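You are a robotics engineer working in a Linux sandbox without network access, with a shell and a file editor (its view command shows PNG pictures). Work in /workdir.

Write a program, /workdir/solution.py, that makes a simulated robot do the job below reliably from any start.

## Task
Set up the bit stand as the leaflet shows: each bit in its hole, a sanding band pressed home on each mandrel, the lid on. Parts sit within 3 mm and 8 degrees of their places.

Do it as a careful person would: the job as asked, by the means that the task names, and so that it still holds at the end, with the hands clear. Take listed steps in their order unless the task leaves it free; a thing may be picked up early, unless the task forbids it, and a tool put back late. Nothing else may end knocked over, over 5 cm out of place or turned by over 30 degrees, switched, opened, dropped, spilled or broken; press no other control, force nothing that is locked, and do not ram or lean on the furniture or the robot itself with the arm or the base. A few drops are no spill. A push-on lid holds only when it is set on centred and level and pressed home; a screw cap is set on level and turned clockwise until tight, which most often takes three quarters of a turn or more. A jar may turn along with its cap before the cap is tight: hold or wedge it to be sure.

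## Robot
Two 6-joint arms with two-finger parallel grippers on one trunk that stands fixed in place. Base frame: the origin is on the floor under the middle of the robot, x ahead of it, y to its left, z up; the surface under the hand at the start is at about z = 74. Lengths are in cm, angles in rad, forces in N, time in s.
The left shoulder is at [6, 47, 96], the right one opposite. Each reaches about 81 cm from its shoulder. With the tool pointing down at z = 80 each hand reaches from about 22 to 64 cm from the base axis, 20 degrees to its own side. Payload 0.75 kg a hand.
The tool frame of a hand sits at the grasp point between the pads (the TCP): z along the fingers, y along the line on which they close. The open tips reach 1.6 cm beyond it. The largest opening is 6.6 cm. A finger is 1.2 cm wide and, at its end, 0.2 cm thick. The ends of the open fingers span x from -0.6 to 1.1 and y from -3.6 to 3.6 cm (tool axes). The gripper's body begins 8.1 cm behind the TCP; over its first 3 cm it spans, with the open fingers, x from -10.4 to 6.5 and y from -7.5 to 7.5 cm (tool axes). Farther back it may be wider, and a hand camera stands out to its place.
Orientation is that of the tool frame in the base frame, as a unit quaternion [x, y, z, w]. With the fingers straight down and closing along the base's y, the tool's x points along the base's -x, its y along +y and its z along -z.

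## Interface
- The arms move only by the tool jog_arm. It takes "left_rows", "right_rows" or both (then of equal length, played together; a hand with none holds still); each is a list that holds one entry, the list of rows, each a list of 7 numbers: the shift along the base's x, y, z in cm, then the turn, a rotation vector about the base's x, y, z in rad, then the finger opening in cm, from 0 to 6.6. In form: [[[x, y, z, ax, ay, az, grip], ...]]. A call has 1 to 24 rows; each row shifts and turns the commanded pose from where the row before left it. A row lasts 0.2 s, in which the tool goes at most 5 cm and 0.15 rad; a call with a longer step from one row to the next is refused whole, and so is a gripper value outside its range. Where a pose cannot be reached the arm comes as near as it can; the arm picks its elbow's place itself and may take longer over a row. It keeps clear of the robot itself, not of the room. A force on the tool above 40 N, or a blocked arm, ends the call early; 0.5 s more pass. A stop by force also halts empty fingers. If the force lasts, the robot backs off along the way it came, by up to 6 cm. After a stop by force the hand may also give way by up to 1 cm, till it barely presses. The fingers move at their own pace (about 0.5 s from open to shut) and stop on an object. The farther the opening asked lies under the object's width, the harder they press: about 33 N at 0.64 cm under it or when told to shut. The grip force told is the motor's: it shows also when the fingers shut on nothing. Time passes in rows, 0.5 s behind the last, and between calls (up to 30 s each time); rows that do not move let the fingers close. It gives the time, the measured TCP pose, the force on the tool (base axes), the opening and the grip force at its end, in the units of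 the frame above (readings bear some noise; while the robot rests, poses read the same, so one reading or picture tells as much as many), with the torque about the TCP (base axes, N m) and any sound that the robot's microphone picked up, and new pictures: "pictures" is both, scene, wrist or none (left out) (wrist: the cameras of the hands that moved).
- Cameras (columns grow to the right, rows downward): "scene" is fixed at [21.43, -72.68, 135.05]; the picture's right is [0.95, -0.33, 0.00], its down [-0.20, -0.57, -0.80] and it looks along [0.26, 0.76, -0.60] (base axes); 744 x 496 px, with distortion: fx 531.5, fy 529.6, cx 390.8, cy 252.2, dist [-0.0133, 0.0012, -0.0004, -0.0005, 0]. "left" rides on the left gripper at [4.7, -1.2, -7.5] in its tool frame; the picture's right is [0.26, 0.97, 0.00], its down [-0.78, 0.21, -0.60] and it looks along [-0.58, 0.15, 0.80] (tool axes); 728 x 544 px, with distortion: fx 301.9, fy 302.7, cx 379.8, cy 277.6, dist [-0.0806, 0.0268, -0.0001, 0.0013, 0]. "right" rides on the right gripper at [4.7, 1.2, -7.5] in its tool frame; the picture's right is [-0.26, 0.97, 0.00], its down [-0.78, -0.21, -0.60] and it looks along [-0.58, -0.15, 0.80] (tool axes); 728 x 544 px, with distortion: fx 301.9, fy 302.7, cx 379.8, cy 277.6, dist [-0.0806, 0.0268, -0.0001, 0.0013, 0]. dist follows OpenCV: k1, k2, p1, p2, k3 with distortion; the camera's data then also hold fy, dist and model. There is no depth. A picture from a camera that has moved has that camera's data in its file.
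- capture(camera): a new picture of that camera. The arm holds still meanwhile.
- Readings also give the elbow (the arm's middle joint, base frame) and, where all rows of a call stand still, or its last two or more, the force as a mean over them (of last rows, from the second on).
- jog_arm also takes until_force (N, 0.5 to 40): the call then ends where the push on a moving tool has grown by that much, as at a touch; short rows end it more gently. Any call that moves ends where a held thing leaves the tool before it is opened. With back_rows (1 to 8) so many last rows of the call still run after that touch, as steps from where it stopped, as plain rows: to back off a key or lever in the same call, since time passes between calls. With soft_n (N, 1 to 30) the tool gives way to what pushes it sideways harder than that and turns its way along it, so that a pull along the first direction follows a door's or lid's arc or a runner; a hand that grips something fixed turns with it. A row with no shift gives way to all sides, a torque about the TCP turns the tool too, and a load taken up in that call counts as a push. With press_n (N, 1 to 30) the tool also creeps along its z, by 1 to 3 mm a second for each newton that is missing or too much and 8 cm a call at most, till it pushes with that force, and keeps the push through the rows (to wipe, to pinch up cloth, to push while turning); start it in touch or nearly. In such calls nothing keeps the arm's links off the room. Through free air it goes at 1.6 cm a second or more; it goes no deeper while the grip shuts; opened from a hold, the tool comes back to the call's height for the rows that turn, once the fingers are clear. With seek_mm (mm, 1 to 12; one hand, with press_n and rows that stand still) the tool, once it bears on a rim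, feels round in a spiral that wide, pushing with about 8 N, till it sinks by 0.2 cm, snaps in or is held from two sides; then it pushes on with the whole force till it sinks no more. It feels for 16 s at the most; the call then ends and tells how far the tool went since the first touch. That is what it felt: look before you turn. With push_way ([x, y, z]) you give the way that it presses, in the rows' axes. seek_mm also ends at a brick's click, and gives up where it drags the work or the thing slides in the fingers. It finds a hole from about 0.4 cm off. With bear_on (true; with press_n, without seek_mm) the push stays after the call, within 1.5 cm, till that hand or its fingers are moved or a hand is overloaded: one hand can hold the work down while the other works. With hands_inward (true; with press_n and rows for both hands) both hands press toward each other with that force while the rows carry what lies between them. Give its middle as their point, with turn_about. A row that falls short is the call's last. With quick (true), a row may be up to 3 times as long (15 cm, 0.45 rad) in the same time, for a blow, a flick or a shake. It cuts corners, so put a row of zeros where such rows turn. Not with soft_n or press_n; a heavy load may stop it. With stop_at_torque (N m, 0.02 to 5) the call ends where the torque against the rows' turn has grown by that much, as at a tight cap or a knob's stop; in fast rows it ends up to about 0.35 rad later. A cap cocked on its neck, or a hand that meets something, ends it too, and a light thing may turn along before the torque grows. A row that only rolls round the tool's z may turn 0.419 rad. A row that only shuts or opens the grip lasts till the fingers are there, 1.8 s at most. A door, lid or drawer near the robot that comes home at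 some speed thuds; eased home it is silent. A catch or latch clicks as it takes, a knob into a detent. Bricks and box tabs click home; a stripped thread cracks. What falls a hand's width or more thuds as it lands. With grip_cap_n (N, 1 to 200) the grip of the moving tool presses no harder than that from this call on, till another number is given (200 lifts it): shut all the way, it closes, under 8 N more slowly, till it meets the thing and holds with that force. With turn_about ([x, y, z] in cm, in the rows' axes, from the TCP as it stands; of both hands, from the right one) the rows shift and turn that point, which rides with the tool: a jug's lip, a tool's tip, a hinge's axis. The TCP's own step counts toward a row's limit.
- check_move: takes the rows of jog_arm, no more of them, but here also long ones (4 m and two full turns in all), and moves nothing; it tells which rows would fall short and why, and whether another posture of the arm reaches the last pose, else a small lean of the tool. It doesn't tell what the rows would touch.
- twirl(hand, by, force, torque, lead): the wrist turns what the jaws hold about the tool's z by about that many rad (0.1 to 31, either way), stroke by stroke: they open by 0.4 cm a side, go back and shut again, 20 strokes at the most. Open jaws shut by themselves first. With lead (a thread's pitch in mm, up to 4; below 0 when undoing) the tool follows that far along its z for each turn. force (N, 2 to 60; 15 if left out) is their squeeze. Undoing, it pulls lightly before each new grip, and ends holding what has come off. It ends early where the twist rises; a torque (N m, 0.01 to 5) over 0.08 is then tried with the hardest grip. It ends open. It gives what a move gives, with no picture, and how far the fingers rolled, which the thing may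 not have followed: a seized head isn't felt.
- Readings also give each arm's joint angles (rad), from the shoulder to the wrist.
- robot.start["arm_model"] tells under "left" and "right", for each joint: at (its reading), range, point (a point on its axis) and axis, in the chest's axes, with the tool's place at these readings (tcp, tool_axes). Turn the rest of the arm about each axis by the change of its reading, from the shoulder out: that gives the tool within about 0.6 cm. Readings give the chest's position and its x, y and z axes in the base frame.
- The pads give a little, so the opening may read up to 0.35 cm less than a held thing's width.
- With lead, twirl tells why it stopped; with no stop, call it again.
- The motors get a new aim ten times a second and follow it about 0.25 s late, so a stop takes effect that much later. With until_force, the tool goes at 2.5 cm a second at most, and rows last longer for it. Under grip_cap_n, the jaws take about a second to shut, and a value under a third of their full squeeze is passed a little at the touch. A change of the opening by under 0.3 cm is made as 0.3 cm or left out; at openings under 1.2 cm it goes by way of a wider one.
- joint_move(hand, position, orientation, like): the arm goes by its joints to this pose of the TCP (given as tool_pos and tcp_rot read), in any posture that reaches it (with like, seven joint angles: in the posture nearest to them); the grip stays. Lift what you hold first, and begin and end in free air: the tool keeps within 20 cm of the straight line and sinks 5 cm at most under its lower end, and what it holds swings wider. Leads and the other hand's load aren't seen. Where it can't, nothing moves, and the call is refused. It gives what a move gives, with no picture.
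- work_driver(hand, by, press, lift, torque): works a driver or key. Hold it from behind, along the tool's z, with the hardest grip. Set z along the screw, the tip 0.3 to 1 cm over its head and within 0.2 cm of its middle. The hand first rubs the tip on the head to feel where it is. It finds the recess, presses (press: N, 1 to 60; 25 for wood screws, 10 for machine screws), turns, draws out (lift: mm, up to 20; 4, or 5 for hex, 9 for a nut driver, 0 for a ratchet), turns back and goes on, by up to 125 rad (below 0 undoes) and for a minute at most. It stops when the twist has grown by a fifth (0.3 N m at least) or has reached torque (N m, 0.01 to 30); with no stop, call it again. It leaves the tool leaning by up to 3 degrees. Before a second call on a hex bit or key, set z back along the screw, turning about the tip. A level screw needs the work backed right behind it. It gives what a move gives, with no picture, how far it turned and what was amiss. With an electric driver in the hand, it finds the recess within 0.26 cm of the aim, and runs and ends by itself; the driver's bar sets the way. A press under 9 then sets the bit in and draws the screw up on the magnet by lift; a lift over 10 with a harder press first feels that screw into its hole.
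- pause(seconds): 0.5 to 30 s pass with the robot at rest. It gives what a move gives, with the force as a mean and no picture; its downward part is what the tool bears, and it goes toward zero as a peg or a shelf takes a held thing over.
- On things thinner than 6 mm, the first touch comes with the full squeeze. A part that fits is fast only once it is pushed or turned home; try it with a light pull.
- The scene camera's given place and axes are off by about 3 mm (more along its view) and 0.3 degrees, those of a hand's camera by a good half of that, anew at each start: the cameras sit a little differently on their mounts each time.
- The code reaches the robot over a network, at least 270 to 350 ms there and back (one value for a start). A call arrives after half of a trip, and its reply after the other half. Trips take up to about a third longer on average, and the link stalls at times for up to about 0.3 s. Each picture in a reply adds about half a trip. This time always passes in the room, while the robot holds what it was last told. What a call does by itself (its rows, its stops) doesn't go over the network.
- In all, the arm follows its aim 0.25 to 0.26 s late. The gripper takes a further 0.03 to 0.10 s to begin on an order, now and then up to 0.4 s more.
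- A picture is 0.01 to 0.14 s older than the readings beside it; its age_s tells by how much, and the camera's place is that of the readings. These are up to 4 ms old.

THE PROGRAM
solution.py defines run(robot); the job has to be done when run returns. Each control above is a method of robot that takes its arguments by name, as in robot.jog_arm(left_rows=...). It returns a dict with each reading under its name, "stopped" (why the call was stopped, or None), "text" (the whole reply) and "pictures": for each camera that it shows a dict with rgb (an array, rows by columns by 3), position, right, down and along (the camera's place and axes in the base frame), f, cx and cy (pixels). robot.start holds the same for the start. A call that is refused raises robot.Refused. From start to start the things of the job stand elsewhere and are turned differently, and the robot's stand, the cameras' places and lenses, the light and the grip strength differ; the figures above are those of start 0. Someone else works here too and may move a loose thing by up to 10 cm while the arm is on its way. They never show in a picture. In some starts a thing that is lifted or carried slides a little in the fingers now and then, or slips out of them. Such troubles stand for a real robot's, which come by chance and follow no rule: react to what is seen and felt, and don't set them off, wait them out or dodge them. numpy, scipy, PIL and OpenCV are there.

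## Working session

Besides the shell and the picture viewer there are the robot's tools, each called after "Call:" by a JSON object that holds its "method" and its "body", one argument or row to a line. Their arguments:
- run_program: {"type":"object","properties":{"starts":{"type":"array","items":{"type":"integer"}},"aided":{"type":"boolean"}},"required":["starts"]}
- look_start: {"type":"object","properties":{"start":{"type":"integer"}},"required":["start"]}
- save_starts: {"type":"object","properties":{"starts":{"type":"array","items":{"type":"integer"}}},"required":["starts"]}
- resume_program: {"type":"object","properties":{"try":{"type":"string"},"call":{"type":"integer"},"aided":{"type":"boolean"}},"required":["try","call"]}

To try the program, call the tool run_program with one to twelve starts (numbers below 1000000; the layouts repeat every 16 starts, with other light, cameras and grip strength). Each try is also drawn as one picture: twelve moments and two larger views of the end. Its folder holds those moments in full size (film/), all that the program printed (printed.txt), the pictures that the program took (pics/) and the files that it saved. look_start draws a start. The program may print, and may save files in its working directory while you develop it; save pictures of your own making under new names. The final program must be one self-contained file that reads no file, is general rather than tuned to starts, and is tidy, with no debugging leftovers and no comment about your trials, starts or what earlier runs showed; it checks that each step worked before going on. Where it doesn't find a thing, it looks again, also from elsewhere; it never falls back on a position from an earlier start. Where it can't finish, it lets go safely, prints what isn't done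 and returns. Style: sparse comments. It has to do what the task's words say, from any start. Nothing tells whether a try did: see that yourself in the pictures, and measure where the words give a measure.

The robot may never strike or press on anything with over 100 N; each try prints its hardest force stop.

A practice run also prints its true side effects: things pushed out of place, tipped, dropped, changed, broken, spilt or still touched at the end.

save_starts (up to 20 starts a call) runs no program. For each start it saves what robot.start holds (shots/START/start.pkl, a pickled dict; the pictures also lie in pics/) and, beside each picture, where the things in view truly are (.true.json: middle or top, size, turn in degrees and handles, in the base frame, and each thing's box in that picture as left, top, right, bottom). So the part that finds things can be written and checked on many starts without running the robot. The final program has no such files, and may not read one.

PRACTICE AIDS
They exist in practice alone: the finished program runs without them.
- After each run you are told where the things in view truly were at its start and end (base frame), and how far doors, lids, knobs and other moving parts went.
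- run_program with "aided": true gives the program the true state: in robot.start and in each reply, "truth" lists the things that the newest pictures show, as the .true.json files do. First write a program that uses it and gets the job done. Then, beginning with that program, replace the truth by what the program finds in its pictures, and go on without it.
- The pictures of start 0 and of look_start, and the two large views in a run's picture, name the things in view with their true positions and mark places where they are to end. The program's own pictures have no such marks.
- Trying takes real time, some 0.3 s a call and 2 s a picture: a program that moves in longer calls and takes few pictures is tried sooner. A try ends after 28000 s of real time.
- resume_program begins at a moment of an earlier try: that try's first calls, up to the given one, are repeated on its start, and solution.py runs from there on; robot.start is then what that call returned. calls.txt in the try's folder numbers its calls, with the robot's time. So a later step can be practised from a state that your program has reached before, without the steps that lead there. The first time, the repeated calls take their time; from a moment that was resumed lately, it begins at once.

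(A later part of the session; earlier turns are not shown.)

```bash
cd /workdir && cat src/g_scene.py
```

```text
# ---------------------------------------------------------------- looking and moving about

SPOTS = [(364, 130), (220, 120), (510, 120)]
SEARCH = [(42, 8), (57, 10), (42, -6), (57, -6), (40, -22), (55, -22), (40, -38), (55, -38), (40, 24), (40, 40), (58, 24), (58, 42)]
PEDESTAL = [0, 0, 1, 0, 18.2, 70, 85]
UNSEEN = [50, 0, 1, 0, 16, 50, TABLE + 7]


def beyond_wall(points):
    """How far points reach into the leaflet's place at the back of the table."""
    return np.where(np.abs(points[:, 1] - 5) < 27, points[:, 0] - FAR - 0.3 * (points[:, 2] - TABLE), -10)


class Scene:
    def __init__(self, robot):
        self.link = Link(robot)
        self.arms = self.left, self.right = Arm(self.link, 'left'), Arm(self.link, 'right')
        self.calibration = Calibration(self.arms)
        self.things = []
        self.base = self.board = self.tray = None
        self.loose, self.surveyed = {}, False

    def other(self, arm):
        return self.right if arm is self.left else self.left

    def blocks(self, without=()):
        fixed = [PEDESTAL] if self.surveyed else [PEDESTAL, UNSEEN]
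        return np.array(fixed + [b for thing in self.things if thing not in without and thing.carrier not in self.arms
                                 for b in thing.blocks()])

    @staticmethod
    def gaps(points, blocks):
        """Sideways and upward distances of points from blocks."""
        d = points[:, None, :2] - blocks[:, :2]
        x = np.abs(d[..., 0] * blocks[:, 2] + d[..., 1] * blocks[:, 3]) - blocks[:, 4]
        y = np.abs(d[..., 1] * blocks[:, 2] - d[..., 0] * blocks[:, 3]) - blocks[:, 5]
        side = np.hypot(np.maximum(x, 0), np.maximum(y, 0)) + np.minimum(np.maximum(x, y), 0)
        return side, points[:, None, 2] - blocks[:, 6]

    def room(self, p, R, opening, blocks):
        """The room that a hand at a pose has to spare."""
        points, need = hand_cloud(round(opening, 1))
        points = points @ R.T + p
        room = np.minimum(points[:, 2] - TABLE + 0.3, -beyond_wall(points)) - need
        low = points[:, 2] < TABLE + 12
        if low.any():
            room[low] = np.minimum(room[low], np.maximum(*self.gaps(points[low], blocks)).min(1) - need[low])
        return room.min()

    @staticmethod
    def cloud(arm, p, R, opening=None):
        points = hand_cloud(round(arm.grip if opening is None else opening, 1))[0]
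        if arm.held and opening is None:
            points = np.vstack([points, arm.held.shape(UP).V[::3] @ arm.held.R.T + arm.held.t])
        return points @ R.T + p

    def park(self, arm):
        self.travel(arm, np.array([27, -32 * arm.sign, 99.0]), stance(0.4 * arm.sign, 0.1), polite=False)

    def travel(self, arm, p, R, polite=True):
        """Goes up, across by the joints and down again to a pose, clear of the things and the other hand."""
        q0, q1 = arm.inverse(arm.aim_p, arm.aim_R), arm.command(p, R)
        end, end_R = arm.forward(q1)[:2]
        n = int(max(norm(end - arm.aim_p) / 2.5, np.abs(q1 - q0).max() / 0.09)) + 2
        shares = (1 - np.cos(np.pi * np.arange(n + 1) / n)) / 4 + np.arange(n + 1) / n / 2
        blocks, poses, heights = self.blocks(), [], []
        floor = TABLE + 4 * (norm((end - arm.aim_p)[:2]) > 4)
        other = self.other(arm)
        theirs = cKDTree(self.cloud(other, *other.pose()))
        berth = min(3.0, theirs.query(self.cloud(arm, *arm.pose()))[0].min() - 1.0) if other.held else 4.5
        for share in shares:
            q = q0 + share * (q1 - q0)
            points = self.cloud(arm, *arm.forward(q + arm.offsets)[:2])
            side, over = self.gaps(points, blocks)
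            lowest = min(np.where(side < 2, over, 99).min(initial=99), points[:, 2].min() - floor)
            via, via_R = arm.forward(q)[:2]
            rise = max(3.0 - lowest, 0, arm.aim_p[2] + share * (end[2] + 2.5 - arm.aim_p[2]) - via[2])
            via[0] -= max(0, beyond_wall(points + rise * UP).max())
            poses.append((via, via_R))
            heights.append(via[2] + rise)
            if polite and share > 0 and theirs.query(points[::2] + rise * UP)[0].min() < berth:
                if other.held:
                    raise Blocked(f'the {arm.side} hand cannot get past the other')
                self.park(other)
                return self.travel(arm, p, R, False)
        for k, (via, _) in enumerate(poses):
            via[2] = max(h - 0.7 * max(abs(j - k) - 1, 0) for j, h in enumerate(heights))
        steps = int((poses[-1][0][2] - end[2]) / 1.5) + 1
        down = [(poses[-1][0] + (end - poses[-1][0]) * k / steps, end_R) for k in range(steps + 1)]
        arm.bias = np.zeros(3)
        stopped = arm.send(arm.rows_through(poses[:1] + poses + down))
        if stopped:
            raise Trouble(f'the {arm.side} arm was stopped on its way: {stopped}')
        at, at_R = arm.pose()
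        if norm(at - p) > 2.2 or norm(rotvec(at_R @ R.T)) > 0.12:
            arm.aim_p, arm.aim_R = arm.aim_p + at - p, at_R @ R.T @ arm.aim_R
            if polite is None:
                raise Trouble(f'the {arm.side} arm does not get there')
            self.travel(arm, p, R, None)
        arm.tare()

    def look(self, *arms):
        """A view from each of these hands, with both hands masked out."""
        views = []
        for arm, picture in zip(arms, self.link.pictures(arms)):
            view = View(picture, *arm.camera(*arm.pose()), arm.gain)
            fingers, other = Shape(finger_pieces(arm.width())), self.other(arm)
            (p, R), hand = other.pose(), hand_shape(other.width())
            view.arm, view.hidden = arm, view.cover(hand, hand.V @ R.T + p, 3, arm.lens.cover(fingers, fingers.V))
            views.append(view)
        return views

    @staticmethod
    def peer(view, arm):
        """Lifts a view's masks, so that only what lies behind this arm's fingers is hidden."""
        p, R = arm.pose()
        view.hidden = np.zeros_like(view.hidden)
        view.solids = [ConvexHull(V @ R.T + p).equations - [0, 0, 0, 0.02 if view.arm is arm else 0.05]
                       for V, _, _ in finger_pieces(arm.width())]

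    def clear_of(self, view, thing):
        """The view with all that stands in front of a thing masked out."""
        if thing.kind in FOOTPRINT:
            return view.masked([t for t in self.things if t.kind not in FOOTPRINT])
        far = norm(thing.at(1) - view.o)
        return view.masked([t for t in self.things if t is not thing and t.kind not in FOOTPRINT
                            and norm(t.at(1) - view.o) < far])

    def register(self, view, thing, search=0, learn=False):
        """Corrects a view and its hand's position by a flat thing in it. Tells whether the thing was there."""
        count = len([s for s in self.calibration.sights if s.arm is view.arm])
        sigma = LOOSE if count < 4 else ROUGH if count < 8 else NUDGED if search else KNOWN
        sight = Sight(self.clear_of(view, thing), thing, search, sigma)
        if not sight.good():
            return not search and self.register(view, thing, 12)
        if learn:
            self.calibration.add(view.arm, sight)
        t, R = thing.pose()
        view.R, view.o = R @ sight.R.T @ view.R, R @ sight.R.T @ (view.o - sight.t) + t
        arm = view.arm
        arm.bias = arm.bias + view.o + view.R @ arm.cam_R.T @ (TIP - arm.cam_p) - arm.point(TIP)
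        return True

    @staticmethod
    def align(view, thing, sigma):
        """Corrects a view and its hand's position by a small thing in it. Gives the share of the outline that was found."""
        shape, V = thing.model(view.o)
        fits = [fit([view], shape, lambda x: V + x, [sigma] * 3, start * unit(V.mean(0) - view.o), (8, 6, 4, 3, 2, 1.5), 1.5)
                for start in (0, sigma, -sigma, 2 * sigma)]
        x, score, _, _ = max(fits, key=lambda f: f[1])
        view.o, view.arm.bias = view.o - x, view.arm.bias - x
        return score

    def viewpoints(self, arm, target, distances, over=(False,)):
        """Reachable poses that show a point beside the fingers, each with its line of sight and distance."""
        for turned, tilt, flip in itertools.product(np.arange(-0.9, 0.91, 0.225), np.arange(0, 1.1, 0.15), over):
            R = stance(arm.heading(target) + turned, tilt, flip)
            for ray, distance in itertools.product(arm.lens.rays(SPOTS) @ R.T, distances):
                p = target - distance * ray - R @ arm.cam_p
                if ray[2] < -0.35 and arm.ease(p, R) > 0.5:
                    yield p, R, ray, distance

    def vantage(self, arm, target, merit, distances=(22, 26), over=(False,), avoid=None):
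        """Goes to the free viewpoint of most merit. The other hand stays, or will be, at the points to avoid."""
        blocks, theirs = self.blocks(), None if avoid is None else cKDTree(avoid)
        for p, R, ray, distance in sorted(self.viewpoints(arm, target, distances, over), key=lambda c: -merit(*c)):
            if self.room(p, R, arm.grip, blocks) < 2:
                continue
            if theirs is None or (theirs.query(self.cloud(arm, p, R))[0].min() > 3.5
                                  and theirs.query(target - np.arange(3, distance)[:, None] * ray)[0].min() > 1.2):
                with contextlib.suppress(Blocked):
                    return self.travel(arm, p, R)
        raise Trouble(f'the {arm.side} hand finds no place to look from')

    def view_from_above(self, arm, target, distances=(24, 28), aside=0.0):
        self.vantage(arm, target, lambda p, R, ray, d: ray @ unit(rz(arm.heading(target) + aside) @ [0.4, 0, -1]) - 0.002 * d, distances)
        return self.look(arm)[0]

    def identify(self, view, kind):
        """A sight of the base, the board or the tray, wherever it is in the view."""
        sights = [Sight(view, guess, 24, LOOSE) for guess in find_flat(view, kind)]
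        if kind == 'base':
            sights = [s for s in sights if label_shown(view, s.t, s.R) > 0.08]
        if kind == 'tray':
            sights = [s for s in sights if pegs_shown(view, s.t, s.R) > 1]
        sights = [s for s in sights if s.good() and abs(s.t[2] - TABLE) < 3.5 and s.R[2, 2] > 0.98]
        return max(sights, key=lambda s: s.score, default=None)

    def find(self, kind, arm, places):
        """Looks for a flat thing at one place after another."""
        for k, place in enumerate(places):
            view = self.view_from_above(arm, np.array([*place, TABLE + 1.5]), (27, 32), 0.6 * (k % 3 - 1) * (k > 0))
            sight = self.identify(view.masked([a.held for a in self.arms if a.held]), kind)
            if sight:
                if getattr(self, kind) is None:
                    setattr(self, kind, sight.thing)
                    self.things.append(sight.thing)
                thing = sight.thing = getattr(self, kind)
                if kind == 'board' and np.cos(thing.yaw() - bearing(sight.R[:, 0])) < 0:
                    sight.R = sight.R @ rz(np.pi)
                self.calibration.add(arm, sight)
                return thing
        raise Trouble(f'the {kind} is not to be seen')

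    def refind(self, thing, arm):
        return self.find(thing.kind, arm, thing.at(0)[:2] + np.array([(0, 0), (-4, 8), (-4, -8), (4, 0), (-8, 0)]))

    def ground(self, view, uv, height):
        """Where a pixel's ray is at a height over whatever lies under it, and the flat thing there."""
        tops = [(block, flat) for flat in (self.base, self.board, self.tray) if flat
                for block in list(flat.blocks())[:1 if flat is self.tray else 2]]
        for block, flat in sorted(tops, key=lambda c: -c[0][6]):
            point = view.on_plane(uv, block[6] + height)
            if self.gaps(point, np.array([block]))[0] < 0:
                return point[0], flat
        return view.on_plane(uv, TABLE + height)[0], None

    def spot_band(self, view, colour):
        found = []
        for patch, middle in patches(view, colour):
            for axis in [UP] + [rz(a)[:, 0] for a in np.arange(0, np.pi, np.pi / 12)]:
                point, flat = self.ground(view, middle, BAND_LENGTH / 2 if axis[2] else BAND_RADIUS)
                if NEAR - 3 < point[0] < FAR + 3 and abs(point[1]) < SIDE and norm(point - view.o) < 50:
                    band = Thing('band', point - axis * BAND_LENGTH / 2, swing(UP, axis), flat, colour)
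                    found.append((overlap(view, *band.model(view.o), patch), band))
        best = []
        for stands in (False, True):
            score, band = max([f for f in found if f[1].stands() == stands], key=lambda f: f[0], default=(0, None))
            if score > 0.4:
                band.score = band.refine([view], [0.2, 0.2, 0.05, 0, 0, 0.2], BAND_LENGTH / 2, reaches=(2, 1.5, 1.5))
                best.append((band.score + score - 0.1 * stands, band))
        return max(best, key=lambda f: f[0], default=(0, None))[1]

    def spot_lid(self, view):
        def locate(middle):
            t, flat = self.ground(view, middle, KNOB_TOP - 0.6)
            return np.r_[t[:2], TABLE + TRAY * (flat is self.tray)]

        t = spot_knob(view, locate)
        yaw, plainly = (0, 0) if t is None else lid_yaw(view, t)
        if plainly < 0.003:
            return None
        lid = Thing('lid', t, rz(yaw))
        lid.score = 1.0
        return lid

    def spot(self, view, name):
        return self.spot_lid(view) if name == 'lid' else self.spot_band(view, name)

    def nearest(self, point):
        return min(self.arms, key=lambda arm: norm(point - arm.shoulder))

    def search(self, names, first=()):
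        """Looks over the table until these loose things are all found."""
        for k, place in enumerate(list(first) + 2 * SEARCH):
            missing = [name for name in names if name not in self.loose]
            if not missing:
                return
            target = np.array([*place[:2], TABLE + 1])
            view = self.view_from_above(self.nearest(target), target, (26, 30, 35), 0.6 * (k >= len(first) + len(SEARCH)) * (-1) ** k)
            for name in missing:
                thing = self.spot(view, name)
                if thing:
                    self.loose[name] = thing
                    self.things.append(thing)
        missing = [name for name in names if name not in self.loose]
        if missing:
            raise Trouble(f'not to be seen: {", ".join(missing)}')

    def study(self, name):
        """Takes a close look at a loose thing, and searches for it if it is not there."""
        for aside in (0, 0.7, -0.7, 0):
            self.search([name])
            old = self.loose.pop(name)
            point = old.at(KNOB_TOP if name == 'lid' else 0.6)
            thing = self.spot(self.view_from_above(self.nearest(point), point, (18, 21, 24, 28), aside), name)
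            self.things.remove(old)
            if thing is None:
                self.search([name], point[:2] + np.array([(0, 0), (-3, 7), (-3, -7)]))
                continue
            self.loose[name] = thing
            self.things.append(thing)
            if old.keyed and not thing.keyed and abs(thing.axis() @ old.axis()) > 0.7:
                thing.keyed = True
                if thing.axis() @ old.axis() < 0:
                    thing.flip()
            if thing.score > 0.6 and norm(thing.at(0) - old.at(0)) < 5:
                return thing
        raise Trouble(f'the {name} is not to be seen well')

    def survey(self):
        self.find('tray', self.right, [(48, -24), (46, -14), (46, -34), (54, -24), (42, -24), (46, -6)])
        for arm, aside in ((self.right, -0.6), (self.left, 0), (self.left, -0.6)):
            with contextlib.suppress(Trouble):
                self.register(self.view_from_above(arm, self.tray.at(0), (22, 26, 30, 34), aside), self.tray, 24, True)
        self.find('board', self.left, [(51, 31), (48, 22), (48, 40), (44, 31), (56, 31)])
        views = []
        for aside in (0, -0.5, 0.5, 0.2):
            view = self.view_from_above(self.left, self.board.at(3), (22, 25), aside)
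            views += [view] if self.register(view, self.board, 14, True) else []
            kinds = name_bits(views, self.board)
            if kinds and len(views) > 1:
                break
        else:
            raise Trouble('the bits are not to be seen')
        for kind, slot in zip(kinds, SLOTS):
            self.things.append(Thing(kind, self.board.at(slot, FOAM - 1.4), carrier=self.board))
            self.things[-1].sunk = 1.4
        self.search(['lid'] + BAND_ORDER)
        self.surveyed = True

    def calibrate(self):
        """Looks at the base from unlike postures, so that each arm's offsets show."""
        self.park(self.right)
        self.find('base', self.left, [(50, 7), (48, 16), (48, -3), (54, 7), (40, 7)])
        self.refind(self.base, self.right)
        for arm, count in ((self.right, 3), (self.left, 7), (self.right, 4)):
            for _ in range(count):
                used = np.array([s.q + arm.offsets for s in self.calibration.sights if s.arm is arm])
                novelty = lambda p, R, ray, d: (norm((arm.inverse(p, R) - used) * [2, 1, 1, 1, 1, 0.4]).min()
                                                - 0.02 * d - 3 * max(ray[2] + 0.65, 0))
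                self.vantage(arm, self.base.at(2), novelty, (19, 24) if len(used) > 2 else (25,), (False, True))
                if not self.register(self.look(arm)[0], self.base, 40 if len(used) < 4 else 16, True):
                    self.refind(self.base, arm)
```

```bash
cd /workdir && cat src/h_handling.py src/i_job.py
```

```text
# ---------------------------------------------------------------- picking and placing

GRIP_HEIGHT = {'mandrel': 3.1, 'flame': 3.1, 'carbide': 3.15, 'polisher': 2.9, 'brush': 3.5, 'band': 0.75, 'lid': 5.15}
LENGTH = {'mandrel': 4.0, 'flame': 4.2, 'carbide': 4.1, 'polisher': 4.3, 'brush': 4.22, 'band': BAND_LENGTH, 'lid': KNOB_TOP}
BORE_DEPTH = 1.6
STAGES = [(x, y) for x in (33, 37, 41, 45) for y in range(-32, 33, 4)]
CORNERS = np.array([[0.85, 0, 1.58], [-0.14, 0, 1.53]])
HEELS = {False: (np.array([1.02, 0, 0.7]), 0.193), True: (np.array([-0.45, 0, 0.68]), 0.35)}


def foot_first(thing, t, R):
    """A held thing's frame in the tool's axes. Until a band has been tried, either end can be its foot."""
    if not thing.keyed and R[2, 2] > 0:
        return t + BAND_LENGTH * R[:, 2], R @ np.diag([1.0, -1, -1])
    return t, R


class Grasp:
    """A tool orientation, and a point on the thing's axis that a point of the tool is to meet."""

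    def __init__(self, arm, thing, R, height, on_tool, opening, cost):
        self.arm, self.thing, self.opening, self.cost = arm, thing, opening, cost
        self.height, self.on_tool = height, np.array(on_tool, float)
        self.planned, self.staged = (R, thing.yaw()), False

    def R(self):
        R, yaw = self.planned
        return R if self.thing.stands() else rz(wrap(self.thing.yaw() - yaw, np.pi)) @ R

    def point(self):
        return self.thing.at(self.height)

    def p(self):
        return self.point() - self.R() @ self.on_tool

    def in_hand(self):
        t, R = self.thing.pose()
        return foot_first(self.thing, (t - self.p()) @ self.R(), self.R().T @ R)


class Planner(Scene):
    def grasps(self, arm, thing):
        if thing.stands():
            inverted = thing.axis()[2] < 0
            height, best = (0.5, 0.8) if inverted else (GRIP_HEIGHT[thing.kind], 0.5)
            for turned, tilt in itertools.product(np.arange(-1.05, 1.06, 0.15), np.arange(0.2, 1.0, 0.08)):
                yield Grasp(arm, thing, stance(arm.heading(thing.at(0)) + turned, tilt, inverted), height, [0.42 - 0.12 * inverted, 0, 1.55],
                            3.2 if thing.kind == 'lid' else 2.0, 0.2 * abs(turned) + 0.6 * abs(tilt - best))
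            return
        for quarter, tilt in itertools.product(range(4), np.arange(0.06, 0.93, 0.06)):
            azimuth = thing.yaw() + quarter * np.pi / 2
            R = stance(azimuth, tilt)
            middle = rz(azimuth) @ [0.5 - 0.42 * tilt, 0, BAND_RADIUS - 0.03]
            for opening in (1.9, 1.4):
                yield Grasp(arm, thing, R, BAND_LENGTH / 2, CORNERS[0] + middle @ R, opening + 0.5 * (quarter % 2),
                            0.5 * (quarter % 2) + 1.9 - opening + 0.3 * abs(tilt - 0.6))

    def placings(self, arm, thing, t, R, goal, spare):
        """Hand poses that stand a thing, held at t and R, on a goal; each with its cost."""
        S = swing(R[:, 2], UP)
        straight = arm.heading(goal) - bearing(S[:, 2])
        turns = straight + np.arange(-0.9, 0.91, 0.15)
        if thing.kind == 'lid':
            turns = self.base.yaw() - bearing((S @ R)[:, 0]) + np.array([0, np.pi])
        for angle in turns if S[2, 2] < -0.5 - 0.12 * spare else ():
            tool = rz(angle) @ S
            ease = min(arm.ease(goal + h * UP - tool @ t, tool) for h in (0, 4))
            if ease > 0.4 * spare - 0.3:
                yield 1 - ease + 0.25 * abs(wrap(angle - straight)), goal - tool @ t, tool

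    def best_placing(self, arm, thing, t, R, goal, blocks, spare=0):
        """With spare, it leaves a margin for a hold that turns out otherwise than planned."""
        best = None
        for cost, p, tool in sorted(self.placings(arm, thing, t, R, goal, spare), key=lambda c: c[0]):
            if best and cost > best[0]:
                break
            room = self.room(p, tool, 1.6, blocks)
            cost += 2 * max(0.25 - room, 0)
            if room > 0.15 * spare - 0.15 and (best is None or cost < best[0]):
                best = cost, p, tool
        return best

    def feasible(self, thing, arms):
        """The grasps that are in reach and have room, cheapest first."""
        blocks = self.blocks([thing, thing.carrier] if thing.on('mandrel') else [thing])
        options = [(g.cost + 1 - ease, g) for arm in arms for g in self.grasps(arm, thing)
                   for ease in [min(arm.ease(g.p() + h * UP, g.R()) for h in (0, 4))] if ease > 0]
        return ((cost, g) for cost, g in sorted(options, key=lambda c: c[0]) if self.room(g.p(), g.R(), g.opening, blocks) > 0)

    def plan(self, thing, goal, without=()):
        """The cheapest grasp that one hand can both take and set down on the goal, with its cost."""
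        blocks, best, known = self.blocks([thing, *without]), (np.inf, None), {}
        for cost, grasp in self.feasible(thing, self.arms):
            if cost > best[0]:
                break
            t, R = grasp.in_hand()
            key = grasp.arm, *np.round(R[:, 2] if thing.kind != 'lid' else R.ravel(), 2)
            if key not in known:
                known[key] = self.best_placing(grasp.arm, thing, t, R, goal, blocks, 1)
            if known[key] and cost + known[key][0] < best[0]:
                best = cost + known[key][0], grasp
        return best

    def stagings(self, arm, thing, t, R, up):
        """Hand poses that lay a held thing on the bare table, easiest first; each with the thing as it then lies."""
        axis = R[:, 2]
        S = swing(axis, UP)
        if thing.kind in HEADS or axis @ up < 0.7:
            S = swing(up - 0.3 * UP - (up - 0.3 * UP) @ axis * axis, UP)
        V = thing.shape(UP).V @ R.T + t
        height = TABLE - (np.vstack([V, CORNERS]) @ S[2]).min()
        blocks, options = self.blocks([thing]), []
        for spot, turned in itertools.product(STAGES, np.arange(-1.5, 1.6, 0.3)):
            tool = rz(arm.heading(np.r_[spot, 0]) + turned - bearing(S[:, 2])) @ S
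            p = np.r_[spot - (tool @ t)[:2], height]
            ease = min(arm.ease(p + h * UP, tool) for h in (0, 4))
            if ease > 0.2:
                options.append((1 - ease + 0.1 * abs(turned) + 0.01 * norm(spot - thing.at(0)[:2]), p, tool))
        for _, p, tool in sorted(options, key=lambda c: c[0]):
            points = V[::2] @ tool.T + p
            if self.gaps(points, blocks)[0].min() > 2.5 and points[:, 0].min() > NEAR and self.room(p, tool, 2.4, blocks) > 0:
                laid = copy.copy(thing)
                laid.put(p + tool @ t, tool @ R, None)
                yield p, tool, laid

    def best_staging(self, arm, thing, t, R, up, goal, without):
        """A staging from which the thing can well be brought to the goal, with its cost."""
        best = np.inf, None
        for p, tool, laid in itertools.islice(self.stagings(arm, thing, t, R, up), 0, 300, 3):
            cost = self.plan(laid, goal, [thing, *without])[0]
            if cost < best[0]:
                best = cost, (p, tool)
            if cost < 0.35:
                break
        return best

    def choose(self, thing, goal, without):
        """A grasp that leads to the goal, directly or by way of a staging."""
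        cost, grasp = self.plan(thing, goal, without)
        if cost < 1.0:
            return grasp
        for _, other in itertools.islice(self.feasible(thing, self.arms), 0, 24, 4):
            if self.best_staging(other.arm, thing, *other.in_hand(), other.R()[2], goal, without)[0] < cost - 0.4:
                other.staged = True
                return other
        if grasp is None:
            raise Trouble(f'no hand can get at the {thing}')
        return grasp


class Handler(Planner):
    def sight_before_grasp(self, grasp, first):
        arm, thing = grasp.arm, grasp.thing
        view = self.look(arm)[0]
        if thing.on('mandrel'):
            score = self.align(self.clear_of(view, thing), thing, 0.15)
        elif thing.carrier is self.board and thing.sunk:
            if not self.register(view, self.board, 14 * first, first):
                raise Trouble('the board has moved')
            score = thing.refine([self.clear_of(view, thing)], [0.03, 0.03, 0.01, 0.03, 0.03, 0], 0.7) if first else 1
        elif thing.kind == 'lid':
            if first:
                seen = spot_knob(view, lambda middle: view.on_plane(middle, thing.at(KNOB_TOP - 0.6)[2])[0] - (KNOB_TOP - 0.6) * UP)
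                if seen is None or norm(seen - thing.at(0)) > 2:
                    raise Trouble('the lid is not where it was')
                thing.put(seen, thing.pose()[1], None)
            t, score = fit_knob(view, thing.at(0), 0.15)
            thing.put(t, thing.pose()[1], None)
        else:
            if first:
                seen = self.spot(view, thing.colour)
                if seen is None or norm(seen.at(0.65) - thing.at(0.65)) > 1.8:
                    raise Trouble(f'the {thing} is not where it was')
                thing.put(thing.at(0) + seen.at(0.65) - thing.at(0.65), thing.pose()[1], thing.carrier)
                self.align(view, thing, 0.4)
            score = thing.refine([view], [0.15, 0.15, 0.01, 0, 0, 0.1], 0.65, reaches=(8, 6, 4, 3, 2, 1.5))
        if score < 0.15:
            raise Trouble(f'the {thing} is not where it was')

    def settle(self, grasp):
        """Sets the open fingers down round a lying thing. The touch tells how high the hand truly is."""
        arm = grasp.arm
        for _ in range(4):
            if not arm.sink(grasp.on_tool, grasp.point() - 1.0 * UP, 4.0, step=0.2):
                arm.bias[2] += np.clip(grasp.point()[2] - arm.point(grasp.on_tool)[2], -0.25, 1)
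            self.sight_before_grasp(grasp, False)
            miss = grasp.point() - arm.point(grasp.on_tool)
            if norm(miss) < 0.22:
                return
            arm.rise(1.2)
        raise Trouble(f'the fingers do not get round the {grasp.thing}')

    def pick(self, grasp):
        arm, thing = grasp.arm, grasp.thing
        arm.grip = grasp.opening
        self.travel(arm, grasp.p() + 4.5 * UP, grasp.R())
        self.sight_before_grasp(grasp, True)
        S = grasp.R() @ arm.pose()[1].T
        if norm(rotvec(S)) > 0.04:
            arm.swivel(S, grasp.on_tool)
            arm.rise(0)
        over = (thing.model()[1][:, 2].max() + 0.4 - grasp.point()[2] if thing.stands() else 1.1) * UP
        arm.sink(grasp.on_tool, grasp.point() + over, step=0.3)
        self.sight_before_grasp(grasp, False)
        if thing.stands():
            arm.sink(grasp.on_tool, grasp.point(), step=0.25)
        else:
            self.settle(grasp)
        for force in (24,) if thing.kind == 'band' else (12, 12, 200):
            width = arm.set_grip(0, grip_cap_n=force)
        if width < 0.2:
            arm.set_grip(grasp.opening)
            arm.lift(3)
            raise Trouble(f'the fingers missed the {thing}')
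        thing.put(*thing.pose(), arm)
        thing.t[1] -= (thing.t + thing.R[:, 2] * grasp.height)[1]
        thing.t, thing.R = foot_first(thing, thing.t, thing.R)
        thing.sunk, arm.held, arm.up = 0.0, thing, arm.pose()[1][2]
        arm.lift(2.5)

    def release(self, arm):
        arm.set_grip(min(max(arm.width() + 1.1, 1.6), WIDE))
        arm.held = None

    def set_aside(self, arm, goal, without):
        thing = arm.held
        _, pose = self.best_staging(arm, thing, thing.t, thing.R, arm.up, goal, without)
        if pose is None:
            raise Trouble(f'there is no place to lay the {thing} down')
        p, R = pose
        self.travel(arm, p + 2 * UP, R)
        arm.sink(np.zeros(3), p - UP, 3.5, 0.25)
        thing.put(*thing.pose(), None)
        self.release(arm)
        arm.lift(3)

    def watch(self, arm, point):
        """Brings the other hand's camera to where it sees, from the side, what a hand does at a point."""
        p, R = arm.pose()
        avoid = np.vstack([self.cloud(arm, p + h * UP, R) for h in (-3, 0, 3)])
        watcher, holes = self.other(arm), np.array([self.base.at(hole, DECK) for hole in BACK_ROW + FRONT_ROW])

        def merit(p, S, ray, distance):
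            shown = (np.abs(watcher.lens.pix((holes - p) @ S) - [364, 130]) < [320, 110]).all(1).mean()
            return abs(ray @ R[:, 1]) + 0.6 * shown - 0.025 * distance - 3 * max(0.5 + ray[2], 0)

        self.vantage(watcher, point, merit, (19, 21, 23, 26, 30), avoid=avoid)

    @staticmethod
    def measure_hold(arm, views):
        """Fits the held thing where it should be, and from other guesses if it has slid."""
        thing, fits = arm.held, []
        t, R, pivot = thing.t, thing.R, GRIP_HEIGHT[thing.kind]
        for angle, slid in [(0, 0), (0, 0)] + list(itertools.product((0, -0.2, 0.2, -0.45, 0.45), (0, -0.3, 0.3))):
            thing.R = ry(angle) @ R
            thing.t = t + pivot * R[:, 2] + (slid - pivot) * thing.R[:, 2]
            score = thing.refine(views, [0.15, 0.03, 0.15, 0.04, 0.1, 0.04], pivot, arm.pose()[1],
                                 (8, 6, 4, 3, 2, 1.5) if fits else (4, 3, 2, 1.5))
            fits.append((score - 0.1 * (abs(angle) + abs(slid)), thing.t, thing.R))
            if len(fits) > 1 and max(f[0] for f in fits) > 0.8:
                break
        thing.score, thing.t, thing.R = max(fits, key=lambda f: f[0])
        return thing.score

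    def inspect(self, arm, search=0, mandrel=None):
        """Measures the held thing, and a mandrel under it, against the base with both cameras."""
        views = [v for v in self.look(arm, self.other(arm)) if self.register(v, self.base, search)]
        if len(views) < 2:
            raise Trouble('the base is not where it was')
        thing = arm.held
        for view in views:
            self.peer(view, arm)
        score = self.measure_hold(arm, [self.clear_of(v, thing) for v in views])
        if mandrel:
            mandrel.refine([self.clear_of(v, mandrel).masked([thing]) for v in views], [0.01, 0.01, 0.005, 0.02, 0.02, 0], 0.8,
                           reaches=(2, 1.5, 1.5))
        return score

    def carry(self, arm, goal, over, without=()):
        """Takes the held thing to a height over its goal, and has the other hand watch."""
        thing = arm.held
        _, p, R = self.best_placing(arm, thing, thing.t, thing.R, goal, self.blocks(without))
        self.travel(arm, p + over * UP, R)
        self.watch(arm, goal + (over - 1.5) * UP)

    def line_up(self, arm, goal, mandrel=None):
        """Brings the held thing upright over a goal, and measures it there."""
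        thing = arm.held
        for _ in range(5):
            if thing.axis()[2] < np.cos(0.04):
                arm.swivel(swing(thing.axis(), UP), thing.t)
                arm.rise(max(goal()[2] + 2.2 - thing.at(0)[2], 0))
            arm.sink(thing.t, goal() + 1.3 * UP)
            self.inspect(arm, 0, mandrel)
            if thing.axis()[2] > np.cos(0.05) and norm((thing.at(0) - goal())[:2]) < 0.35:
                return
            arm.rise(0.8)

    def insert(self, arm, hole):
        thing = arm.held
        mouth = lambda: self.base.at(hole, DECK)
        self.carry(arm, mouth() - 1.2 * UP, 3.7)
        self.inspect(arm, 12)
        for k in range(10):
            self.line_up(arm, mouth)
            arm.sink(thing.t, mouth() + 0.25 * UP)
            if norm((thing.at(0) - mouth())[:2]) < 0.12 + 0.01 * k:
                arm.sink(thing.t, mouth() - 0.5 * UP)
                self.inspect(arm)
                off = thing.at(0) - mouth()
                if off[2] < -0.25 and norm(off[:2]) < 0.15:
                    break
            arm.rise(2.0)
        else:
            raise Trouble(f'the {thing} does not go into its hole')
        arm.sink(thing.t, mouth() - (BORE_DEPTH - 0.4) * UP, 8)
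        self.release(arm)
        thing.sunk = BORE_DEPTH
        thing.put(mouth() - BORE_DEPTH * UP, np.eye(3), self.base)
        arm.lift(2.5)

    def sleeve(self, arm, mandrel):
        band = arm.held
        top = lambda: mandrel.at(LENGTH['mandrel'])
        self.carry(arm, mandrel.at(FLANGE - 0.15), 3.9, [mandrel])
        self.inspect(arm, 12, mandrel)
        for _ in range(8):
            self.line_up(arm, top, mandrel)
            self.link.heard.clear()
            if arm.sink(band.t, top() - 0.55 * UP, 3.0, 0.12, 14):
                break
            arm.rise(2.0)
        else:
            raise Trouble(f'the {band} does not go onto its mandrel')
        arm.sink(band.t, top() - 1.0 * UP, 5.0)
        self.release(arm)
        band.put(mandrel.at(FLANGE), mandrel.pose()[1], mandrel)
        arm.lift(3)

    def press_band(self, band, arms):
        """Presses on a seated band with the flat of the shut fingers. Tells whether it snapped home."""
        top, blocks, options = band.at(BAND_LENGTH), self.blocks([band, band.carrier]), []
        for arm, over, slope, turned in itertools.product(arms, HEELS, np.arange(0.2, 0.5, 0.04), np.arange(-1.2, 1.21, 0.15)):
            heel, taper = HEELS[over]
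            R = stance(arm.heading(top) + turned, np.pi / 2 - slope - taper, over)
            ease = min(arm.ease(top + h * UP - R @ heel, R) for h in (0, 4))
            if ease > 0.2:
                options.append((4 * slope - ease + 0.2 * abs(turned) + 0.3 * arms.index(arm), arm, heel, R))
        for _, arm, heel, R in sorted(options, key=lambda c: c[0]):
            if self.room(top - R @ heel, R, 0, blocks) > 0.3:
                break
        else:
            raise Trouble(f'there is no room to press the {band}')
        arm.grip = 0
        self.travel(arm, top + 3 * UP - R @ heel, R)
        for height in (1.2, -0.5):
            if self.align(self.clear_of(self.look(arm)[0], band), band, 0.15) < 0.25:
                raise Trouble(f'the {band} is not on its mandrel')
            self.link.heard.clear()
            arm.sink(heel, band.at(BAND_LENGTH) + height * UP, 3.0, 0.2)
        home = arm.press(heel, 21)
        arm.lift(3)
        return home


# ---------------------------------------------------------------- the job

class Job(Handler):
    def __init__(self, robot):
        super().__init__(robot)
        self.placed = {}

    def fetch(self, name, goal, without=()):
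        """Gets a thing into a hand that can set it on the goal, and gives that hand."""
        staged = False
        for _ in range(8):
            arm = next((arm for arm in self.arms if arm.held), None)
            if arm is None:
                on_board = [t for t in self.things if t.kind == name and t.carrier is self.board and t.sunk]
                on_board += [t for t in self.things if t.colour == name and t.on('mandrel')]
                grasp = self.choose(on_board[0] if on_board else self.study(name), goal, without)
                self.pick(grasp)
                staged = grasp.staged
            elif not staged and self.best_placing(arm, arm.held, arm.held.t, arm.held.R, goal, self.blocks(without)):
                return arm
            else:
                self.set_aside(arm, goal, without)
        raise Trouble(f'no hand gets a fit hold of the {name}')

    def put_bit(self, kind, hole):
        arm = self.fetch(kind, self.base.at(hole, DECK - 1.2))
        bit = arm.held
        self.insert(arm, hole)
        self.placed[hole] = bit

    def put_band(self, colour, hole):
        mandrel = self.placed[hole]
        arm = self.fetch(colour, mandrel.at(FLANGE - 0.15), [mandrel])
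        band = arm.held
        self.sleeve(arm, mandrel)
        if not self.press_band(band, [arm, self.other(arm)]):
            band.flip()
            band.keyed = True
            return self.put_band(colour, hole)
        self.placed[colour] = band

    def recover(self):
        for arm in self.arms:
            if arm.held and arm.width() < 0.2:
                self.things.remove(arm.held)
                self.loose.pop(arm.held.colour or arm.held.kind, None)
                arm.held = None
            if arm.point(TIP)[2] < TABLE + 8:
                arm.lift(3)
            if arm.held:
                self.park(arm)
        free = [arm for arm in self.arms if not arm.held]
        self.refind(self.base, free[0])
        if any(t.carrier is self.board and t.sunk for t in self.things) and self.left in free:
            self.refind(self.board, self.left)

    def attempt(self, step, *arguments):
        for k in range(5):
            try:
                if k:
                    self.recover()
                return step(*arguments)
            except Trouble as trouble:
                print(f'{trouble}; looking again')
        raise Trouble('gave up')
```

```bash
cd /workdir; for f in build.py dev.py dv.py ed.py exp17.py exp18.py rr.py sm.sh solution.py mont.py dbg.py; do echo "=== $f"; cat $f; done
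```

```text
=== build.py
import glob,sys
files=sorted(glob.glob('/workdir/src/[a-z]_*.py'))
open('/workdir/core.py','w').write(''.join(open(f).read() for f in files).rstrip()+'\n')
=== dev.py
import numpy as np, pickle
from kin import *
class Log:
    def __init__(s,robot): s.r=robot; s.log=[('start',{},robot.start,None)]; s.start=robot.start; s.Refused=robot.Refused; s.tag=None
    def __getattr__(s,n):
        def f(**kw):
            r=getattr(s.r,n)(**kw); s.log.append((n,kw,r,s.tag)); return r
        return f
    def save(s): pickle.dump(s.log,open('log.pkl','wb'))
class Arm:
    def __init__(s,robot,h):
        s.robot=robot; s.h=h; s.k=Kin(h,robot.start['chest position']); s.r=robot.start
        s.p=np.array(s.r[h+'_tool_pos']); s.R=Rot.from_quat(s.r[h+'_tcp_rot']).as_matrix(); s.grip=6.6
        s.qc=s.k.ik(s.p,s.R)
    def q(s): return np.delete(s.r[s.h+'_joint angles'],2)
    def path(s,qs,tag=None,**kw):
        rows=[]
        for q in qs:
            p,R=s.k.fk(q); rows.append([*map(float,p-s.p),*map(float,Rot.from_matrix(R@s.R.T).as_rotvec()),s.grip]); s.p,s.R=p,R
        s.qc=np.array(qs[-1]); s.robot.tag=(s.h,s.qc.copy(),tag)
        while rows:
            k=dict(kw) if len(rows)<=24 else {}
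            s.r=s.robot.jog_arm(**{s.h+'_rows':[rows[:24]]},**k); rows=rows[24:]
            if s.r['stopped']: print('STOP',s.r['stopped'])
        return s.r
    def goq(s,q,n=None,**kw):
        p,R=s.k.fk(q)
        n=n or int(max(np.linalg.norm(p-s.p)/2.5,np.linalg.norm(Rot.from_matrix(R@s.R.T).as_rotvec())/0.1,np.abs(q-s.qc).max()/0.1))+1
        return s.path([s.qc+(q-s.qc)*(i+1)/n for i in range(n)],**kw)
    def go(s,p,R,**kw): return s.goq(s.k.ik(np.array(p,float),R),**kw)
=== dv.py
"""dev helpers: tracing of core"""
import core, dbg, cv2, numpy as np, time, pickle
from core import *
np.set_printoptions(precision=2,suppress=True,linewidth=200)
class D: n=0; T={}; truth=[]; views=[]; S=None; pics=True
def save(im,name):
    D.n+=1
    if D.pics: cv2.imwrite(f'd{D.n:03d}_{name}.jpg',im,[cv2.IMWRITE_JPEG_QUALITY,90])
def wrapm(cls,name,after):
    f=getattr(cls,name)
    def g(*a,**k):
        r=f(*a,**k); after(r,*a,**k); return r
    setattr(cls,name,g)
def upd(r,link,**k):
    t=link.reply.get('truth')
    if t and k.get('pictures'):
        D.truth=t
        for x in t: D.T[x['name']]=x
wrapm(Link,'jog',upd)
def near(p,r=3): return [(t['name'],t['centre'],t['tilt'],t['yaw']) for t in D.truth if np.linalg.norm(np.array(t['centre'][:2])-p[:2])<r and t['size'][0]<2]
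def shade(view):
    v=copy.copy(view); v.rgb=view.rgb*np.where(view.hidden[...,None]>0,[.8,.8,1.15],1); return v
def refined(r,thing,views,*a,**k):
    arm=thing.carrier if isinstance(thing.carrier,Arm) else None
    if arm and not k.get('final'): return
    print('   refine',thing,'%.2f'%r,'axis',thing.axis(),'t',thing.t, ('R',thing.R[:,2],'w',arm.width(),'true',[x[1:3] for x in near(thing.at(LENGTH[thing.kind]/2),.8) if x[1][2]>thing.at(0)[2]+.3]) if arm else '','#%d'%(D.n+1))
    box=int(np.clip(LENGTH.get(thing.kind,4)*20,40,80)) if thing.kind!='lid' else 280
    save(np.hstack([dbg.draw(shade(v),[thing.model(v.o)],box,200/box,rot=True) for v in views]),str(thing).replace(' ','_'))
wrapm(Thing,'refine',refined)
_mh=Handler.measure_hold
def mh(arm,views):
    th=arm.held; vs=[copy.copy(v) for v in views]
    for v in vs: v.arm=None; v.__dict__.pop('tints',None); v.rgb=v.rgb.astype(np.float16)
    if D.cases: pickle.dump((vs,th.kind,th.colour,th.t,th.R,arm.pose(),D.truth),open(f'hold{D.n+1}.pkl','wb'))
    r=_mh(arm,views); refined(r,th,views,final=True); return r
Handler.measure_hold=staticmethod(mh); D.cases=False
def keep(v,th):
    v=copy.copy(v); v.arm=None; pickle.dump((v,Thing(th.kind,*th.pose(),None,th.colour)),open(f'case{D.n+1}.pkl','wb'))
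def reg(r,S,view,thing,*a,**k):
    if not r: print(' NOT registered',view.arm.side,thing,'#%d'%(D.n+1)); keep(S.clear_of(view,thing),thing); save(dbg.draw(shade(view),[thing.model(view.o)],None,1,rot=True),'unreg')
    elif D.verbose: print('   reg',view.arm.side,thing,'bias',view.arm.bias*10)
D.verbose=False
_al=Scene.align
def al(view,thing,sigma):
    b=view.arm.bias; r=_al(view,thing,sigma); print('   align',thing,'%.2f'%r,(view.arm.bias-b)*10,'#%d'%(D.n+1))
    save(dbg.draw(shade(view),[thing.model(view.o)],50,4,rot=True),'align'); return r
Scene.align=staticmethod(al)
wrapm(Scene,'register',reg)
wrapm(Arm,'set_grip',lambda r,arm,o,**k:print('   grip',o,k,r,arm.read('grasp_force')))
def stopd(r,link,**k):
    if r: print('   STOP',r)
    if 'heard' in link.reply['text'] or 'sound' in link.reply['text']: print('   SOUND',[l for l in link.reply['text'].split('\n') if 'heard' in l or 'sound' in l])
wrapm(Link,'jog',stopd)
def pressed(r,link,**k):
    if 'until_force' in k: print('   until',r,link.reply['right_tool_pos'],link.reply['right_contact_force'])
    if 'press_n' in k:
        arm=D.S.left if 'left_rows' in k else D.S.right; q=link.reply
        print('   press',k['press_n'],arm.held and (arm.held.at(0)-D.S.base.at(0))[2].round(2),arm.point(TIP),arm.read('contact_force'),q.get(arm.side+'_mean force'),q.get('heard'),q['stopped'],'w',arm.width(),arm.read('grasp_force'))
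wrapm(Link,'jog',pressed)
def chosen(g,S,thing,*a): print('   chose',thing,g.arm.side,'staged' if g.staged else 'direct','tilt %.2f'%np.arccos(-g.R()[2,2]),'open',g.opening,'at',thing.at(0),'call',len(S.link.robot.log))
wrapm(Planner,'choose',chosen)

_sink=Arm.sink
def sink(arm,local,goal,*a,**k):
    n=len(arm.link.robot.log); r=_sink(arm,local,goal,*a,**k)
    print('   sink',r,(arm.point(local)-goal)*10,'push %.1f'%arm.push(),'calls',len(arm.link.robot.log)-n); return r
Arm.sink=sink

def resume(robot,run,name='state'):
    S,*rest=pickle.load(open(f'/workdir/runs/{run}/{name}.pkl','rb')); S.link.robot=robot; S.link.reply=robot.start; D.S=S; S.__class__=Job; S.link.heard=[]
    for s in S.calibration.sights: s.moved=getattr(s,'moved',False)
    for t in S.things: t.keyed=getattr(t,'keyed',t.kind!='band')
    for a in S.arms:
        if not hasattr(a,'slack'): a.slack=np.zeros(6)
    return (S,*rest)
def checkpoint(S,*rest,name='state.pkl',base=0):
    robot=S.link.robot; S.link.robot=None; pickle.dump((S,*rest,base+len(robot.log)-1),open(name,'wb')); S.link.robot=robot
def tr(name):
    t=[x for x in D.truth if name in x['name']]
    return [(x['centre'],x['tilt'],x['yaw']) for x in t]

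_lift=Arm.lift
def lift(arm,h,*a,**k):
    p=arm.point(TIP); r=_lift(arm,h,*a,**k); print('   lift %.1f'%h,(arm.point(TIP)-p)*10); return r
Arm.lift=lift
_press=Arm.press
def press(arm,local,force):
    n=len(arm.link.robot.log); r=_press(arm,local,force); L=arm.link.robot.log[n:]
    print('   pressed',r,arm.side,'tilt %.2f'%np.arccos(-arm.pose()[1][2,2]),'over' if arm.pose()[1][2,0]>0 else 'under','free',arm.free,[round(l[2][arm.side+'_contact_force'][2]-arm.free) for l in L],'lat',L[max(len(L)-2,0)][2][arm.side+'_contact_force'][:2]); return r
Arm.press=press
=== ed.py
def sub(f,*pairs):
    f=f if '/' in f or '.' in f else __import__('glob').glob(f'/workdir/src/{f}_*.py')[0]
    s=open(f).read()
    for a,b in pairs:
        assert s.count(a)==1,(f,a,s.count(a))
        s=s.replace(a,b)
    open(f,'w').write(s)
def between(f,a,b,new):
    f=f if '/' in f or '.' in f else __import__('glob').glob(f'/workdir/src/{f}_*.py')[0]
    s=open(f).read(); i=s.index(a); j=s.index(b,i) if b else len(s)
    open(f,'w').write(s[:i]+new+s[j:])
=== exp17.py
from dv import *
def run(robot):
    S=D.S=Job(robot); t0=time.time()
    def note(*a): print('=====',*a,'call',len(robot.log),'t %.0f'%S.link.reply['time_s'],'real %.0f cpu %.0f'%(time.time()-t0,time.process_time()))
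    S.calibrate(); S.survey()
    for hole in BACK_ROW: note('mandrel'); S.attempt(S.put_bit,'mandrel',hole)
    checkpoint(S,name='mandrels.pkl')
    for c,hole in zip(BAND_ORDER,BACK_ROW): note(c); S.attempt(S.put_band,c,hole)
    checkpoint(S,name='bands.pkl')
    for c,hole in zip(BIT_ORDER,FRONT_ROW): note(c); S.attempt(S.put_bit,c,hole)
    note('lid'); checkpoint(S,name='bits.pkl')
    for a in S.arms: S.park(a)
=== exp18.py
from dv import *
def run(robot):
    S=D.S=Job(robot); S.calibrate(); S.survey()
    goal=lambda:S.base.at(1.81)
    arm=S.attempt(S.fetch,'lid',goal()); lid=arm.held
    print('picked',tr('lid'),lid.t,lid.R,len(robot.log))
    _,p,R=S.best_placing(arm,lid,lid.t,lid.R,goal(),S.blocks())
    S.travel(arm,p+4.5*UP,R); S.watch(arm,goal()+4*UP); checkpoint(S)
    for h in (4.5,2.5,1.3):
        arm.sink(lid.t,goal()+h*UP)
        views=S.look(arm,S.other(arm)); print([S.register(v.masked([]),S.base,12) for v in views])
        print(h,'true',tr('lid'),tr('base'),'model',lid.at(2.9),lid.axis(),np.degrees(lid.yaw()),np.degrees(S.base.yaw()))
        for v in views: save(dbg.draw(v,[lid.model(v.o)],None,1,gamma=1,rot=True),'lid')
=== rr.py
"""replay helper: python rr.py run exp -> runs exp offline with hooks"""
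from replay import *
import dv, io, contextlib
from dv import *
def go(run,exp,quiet=True):
    m=importlib.import_module(exp)
    with contextlib.redirect_stdout(io.StringIO() if quiet else sys.stdout):
        replay(run,m.run)
=== sm.sh
for r in runs/$1*; do echo "## $r"; grep -vE "^   (refine|lift|sink|grip|chose|SOUND)|^=====" $r/out.txt | sed 's/array//g' | cut -c1-${2:-170} | tail -${3:-25}; grep "=====" $r/out.txt | tail -1; done
=== solution.py
import sys, traceback; sys.path.append('/workdir')
from dev import Log
import exp18 as exp
def run(robot):
    robot=Log(robot); out=sys.stdout; sys.stdout=open('out.txt','w',buffering=1)
    try: exp.run(robot)
    except Exception: traceback.print_exc(file=sys.stdout)
    finally: robot.save(); sys.stdout.close(); sys.stdout=out
=== mont.py
import cv2, numpy as np, sys
def mont(files, out, cols=2, crop=None, scale=1, rot=False, label=True):
    ims=[]
    for f in files:
        im=cv2.imread(f) if isinstance(f,str) else f
        if crop: im=im[crop[1]:crop[3],crop[0]:crop[2]]
        if rot: im=im[::-1,::-1]
        im=cv2.resize(im,None,fx=scale,fy=scale,interpolation=cv2.INTER_CUBIC if scale>=1 else cv2.INTER_AREA)
        if label and isinstance(f,str): cv2.putText(im,f.split('/')[-1][:-4],(3,14),0,0.45,(0,255,255),1)
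        ims.append(im)
    h=max(i.shape[0] for i in ims); w=max(i.shape[1] for i in ims)
    rows=(len(ims)+cols-1)//cols
    M=np.zeros((rows*h,cols*w,3),np.uint8)
    for k,im in enumerate(ims):
        M[k//cols*h:k//cols*h+im.shape[0],k%cols*w:k%cols*w+im.shape[1]]=im
    cv2.imwrite(out,M)
=== dbg.py
import cv2, numpy as np
def draw(view,items,box=None,s=3,gamma=0.7,edges=False,rot=False):
    """items: list of (shape,V)"""
    h,w=view.hidden.shape
    P=[view.outline(sh,V,3.0) for sh,V in items]
    if box is None: box=(0,0,w,h)
    elif np.isscalar(box):
        c=np.mean([view.pix(V).mean(0) for sh,V in items],0); c=np.rint(np.clip(c,-999,1999)); box=[int(v) for v in (c[0]-box,c[1]-box,c[0]+box,c[1]+box)]
    x0,y0,x1,y1=box
    M=np.array([[s,0,-x0*s+(s-1)/2],[0,s,-y0*s+(s-1)/2]],float)
    im=cv2.warpAffine((255*np.clip(view.rgb/255,0,1)**gamma).astype(np.uint8)[:,:,::-1],M,(int((x1-x0)*s),int((y1-y0)*s)),flags=cv2.INTER_CUBIC)
    for i,j,t,p,n,wv in P:
        if not len(p): continue
        sh,c=view.edges(p,n,wv,2)
        for q,a,b,nn in zip(p,sh,c,n):
            cv2.circle(im,tuple(np.rint((M@[*q,1])*8).astype(int).tolist()),7,(0,255,0) if b>0.3 and abs(a)<0.8 else (0,0,255),-1,cv2.LINE_AA,3)
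    return im[::-1,::-1].copy() if rot else im
```

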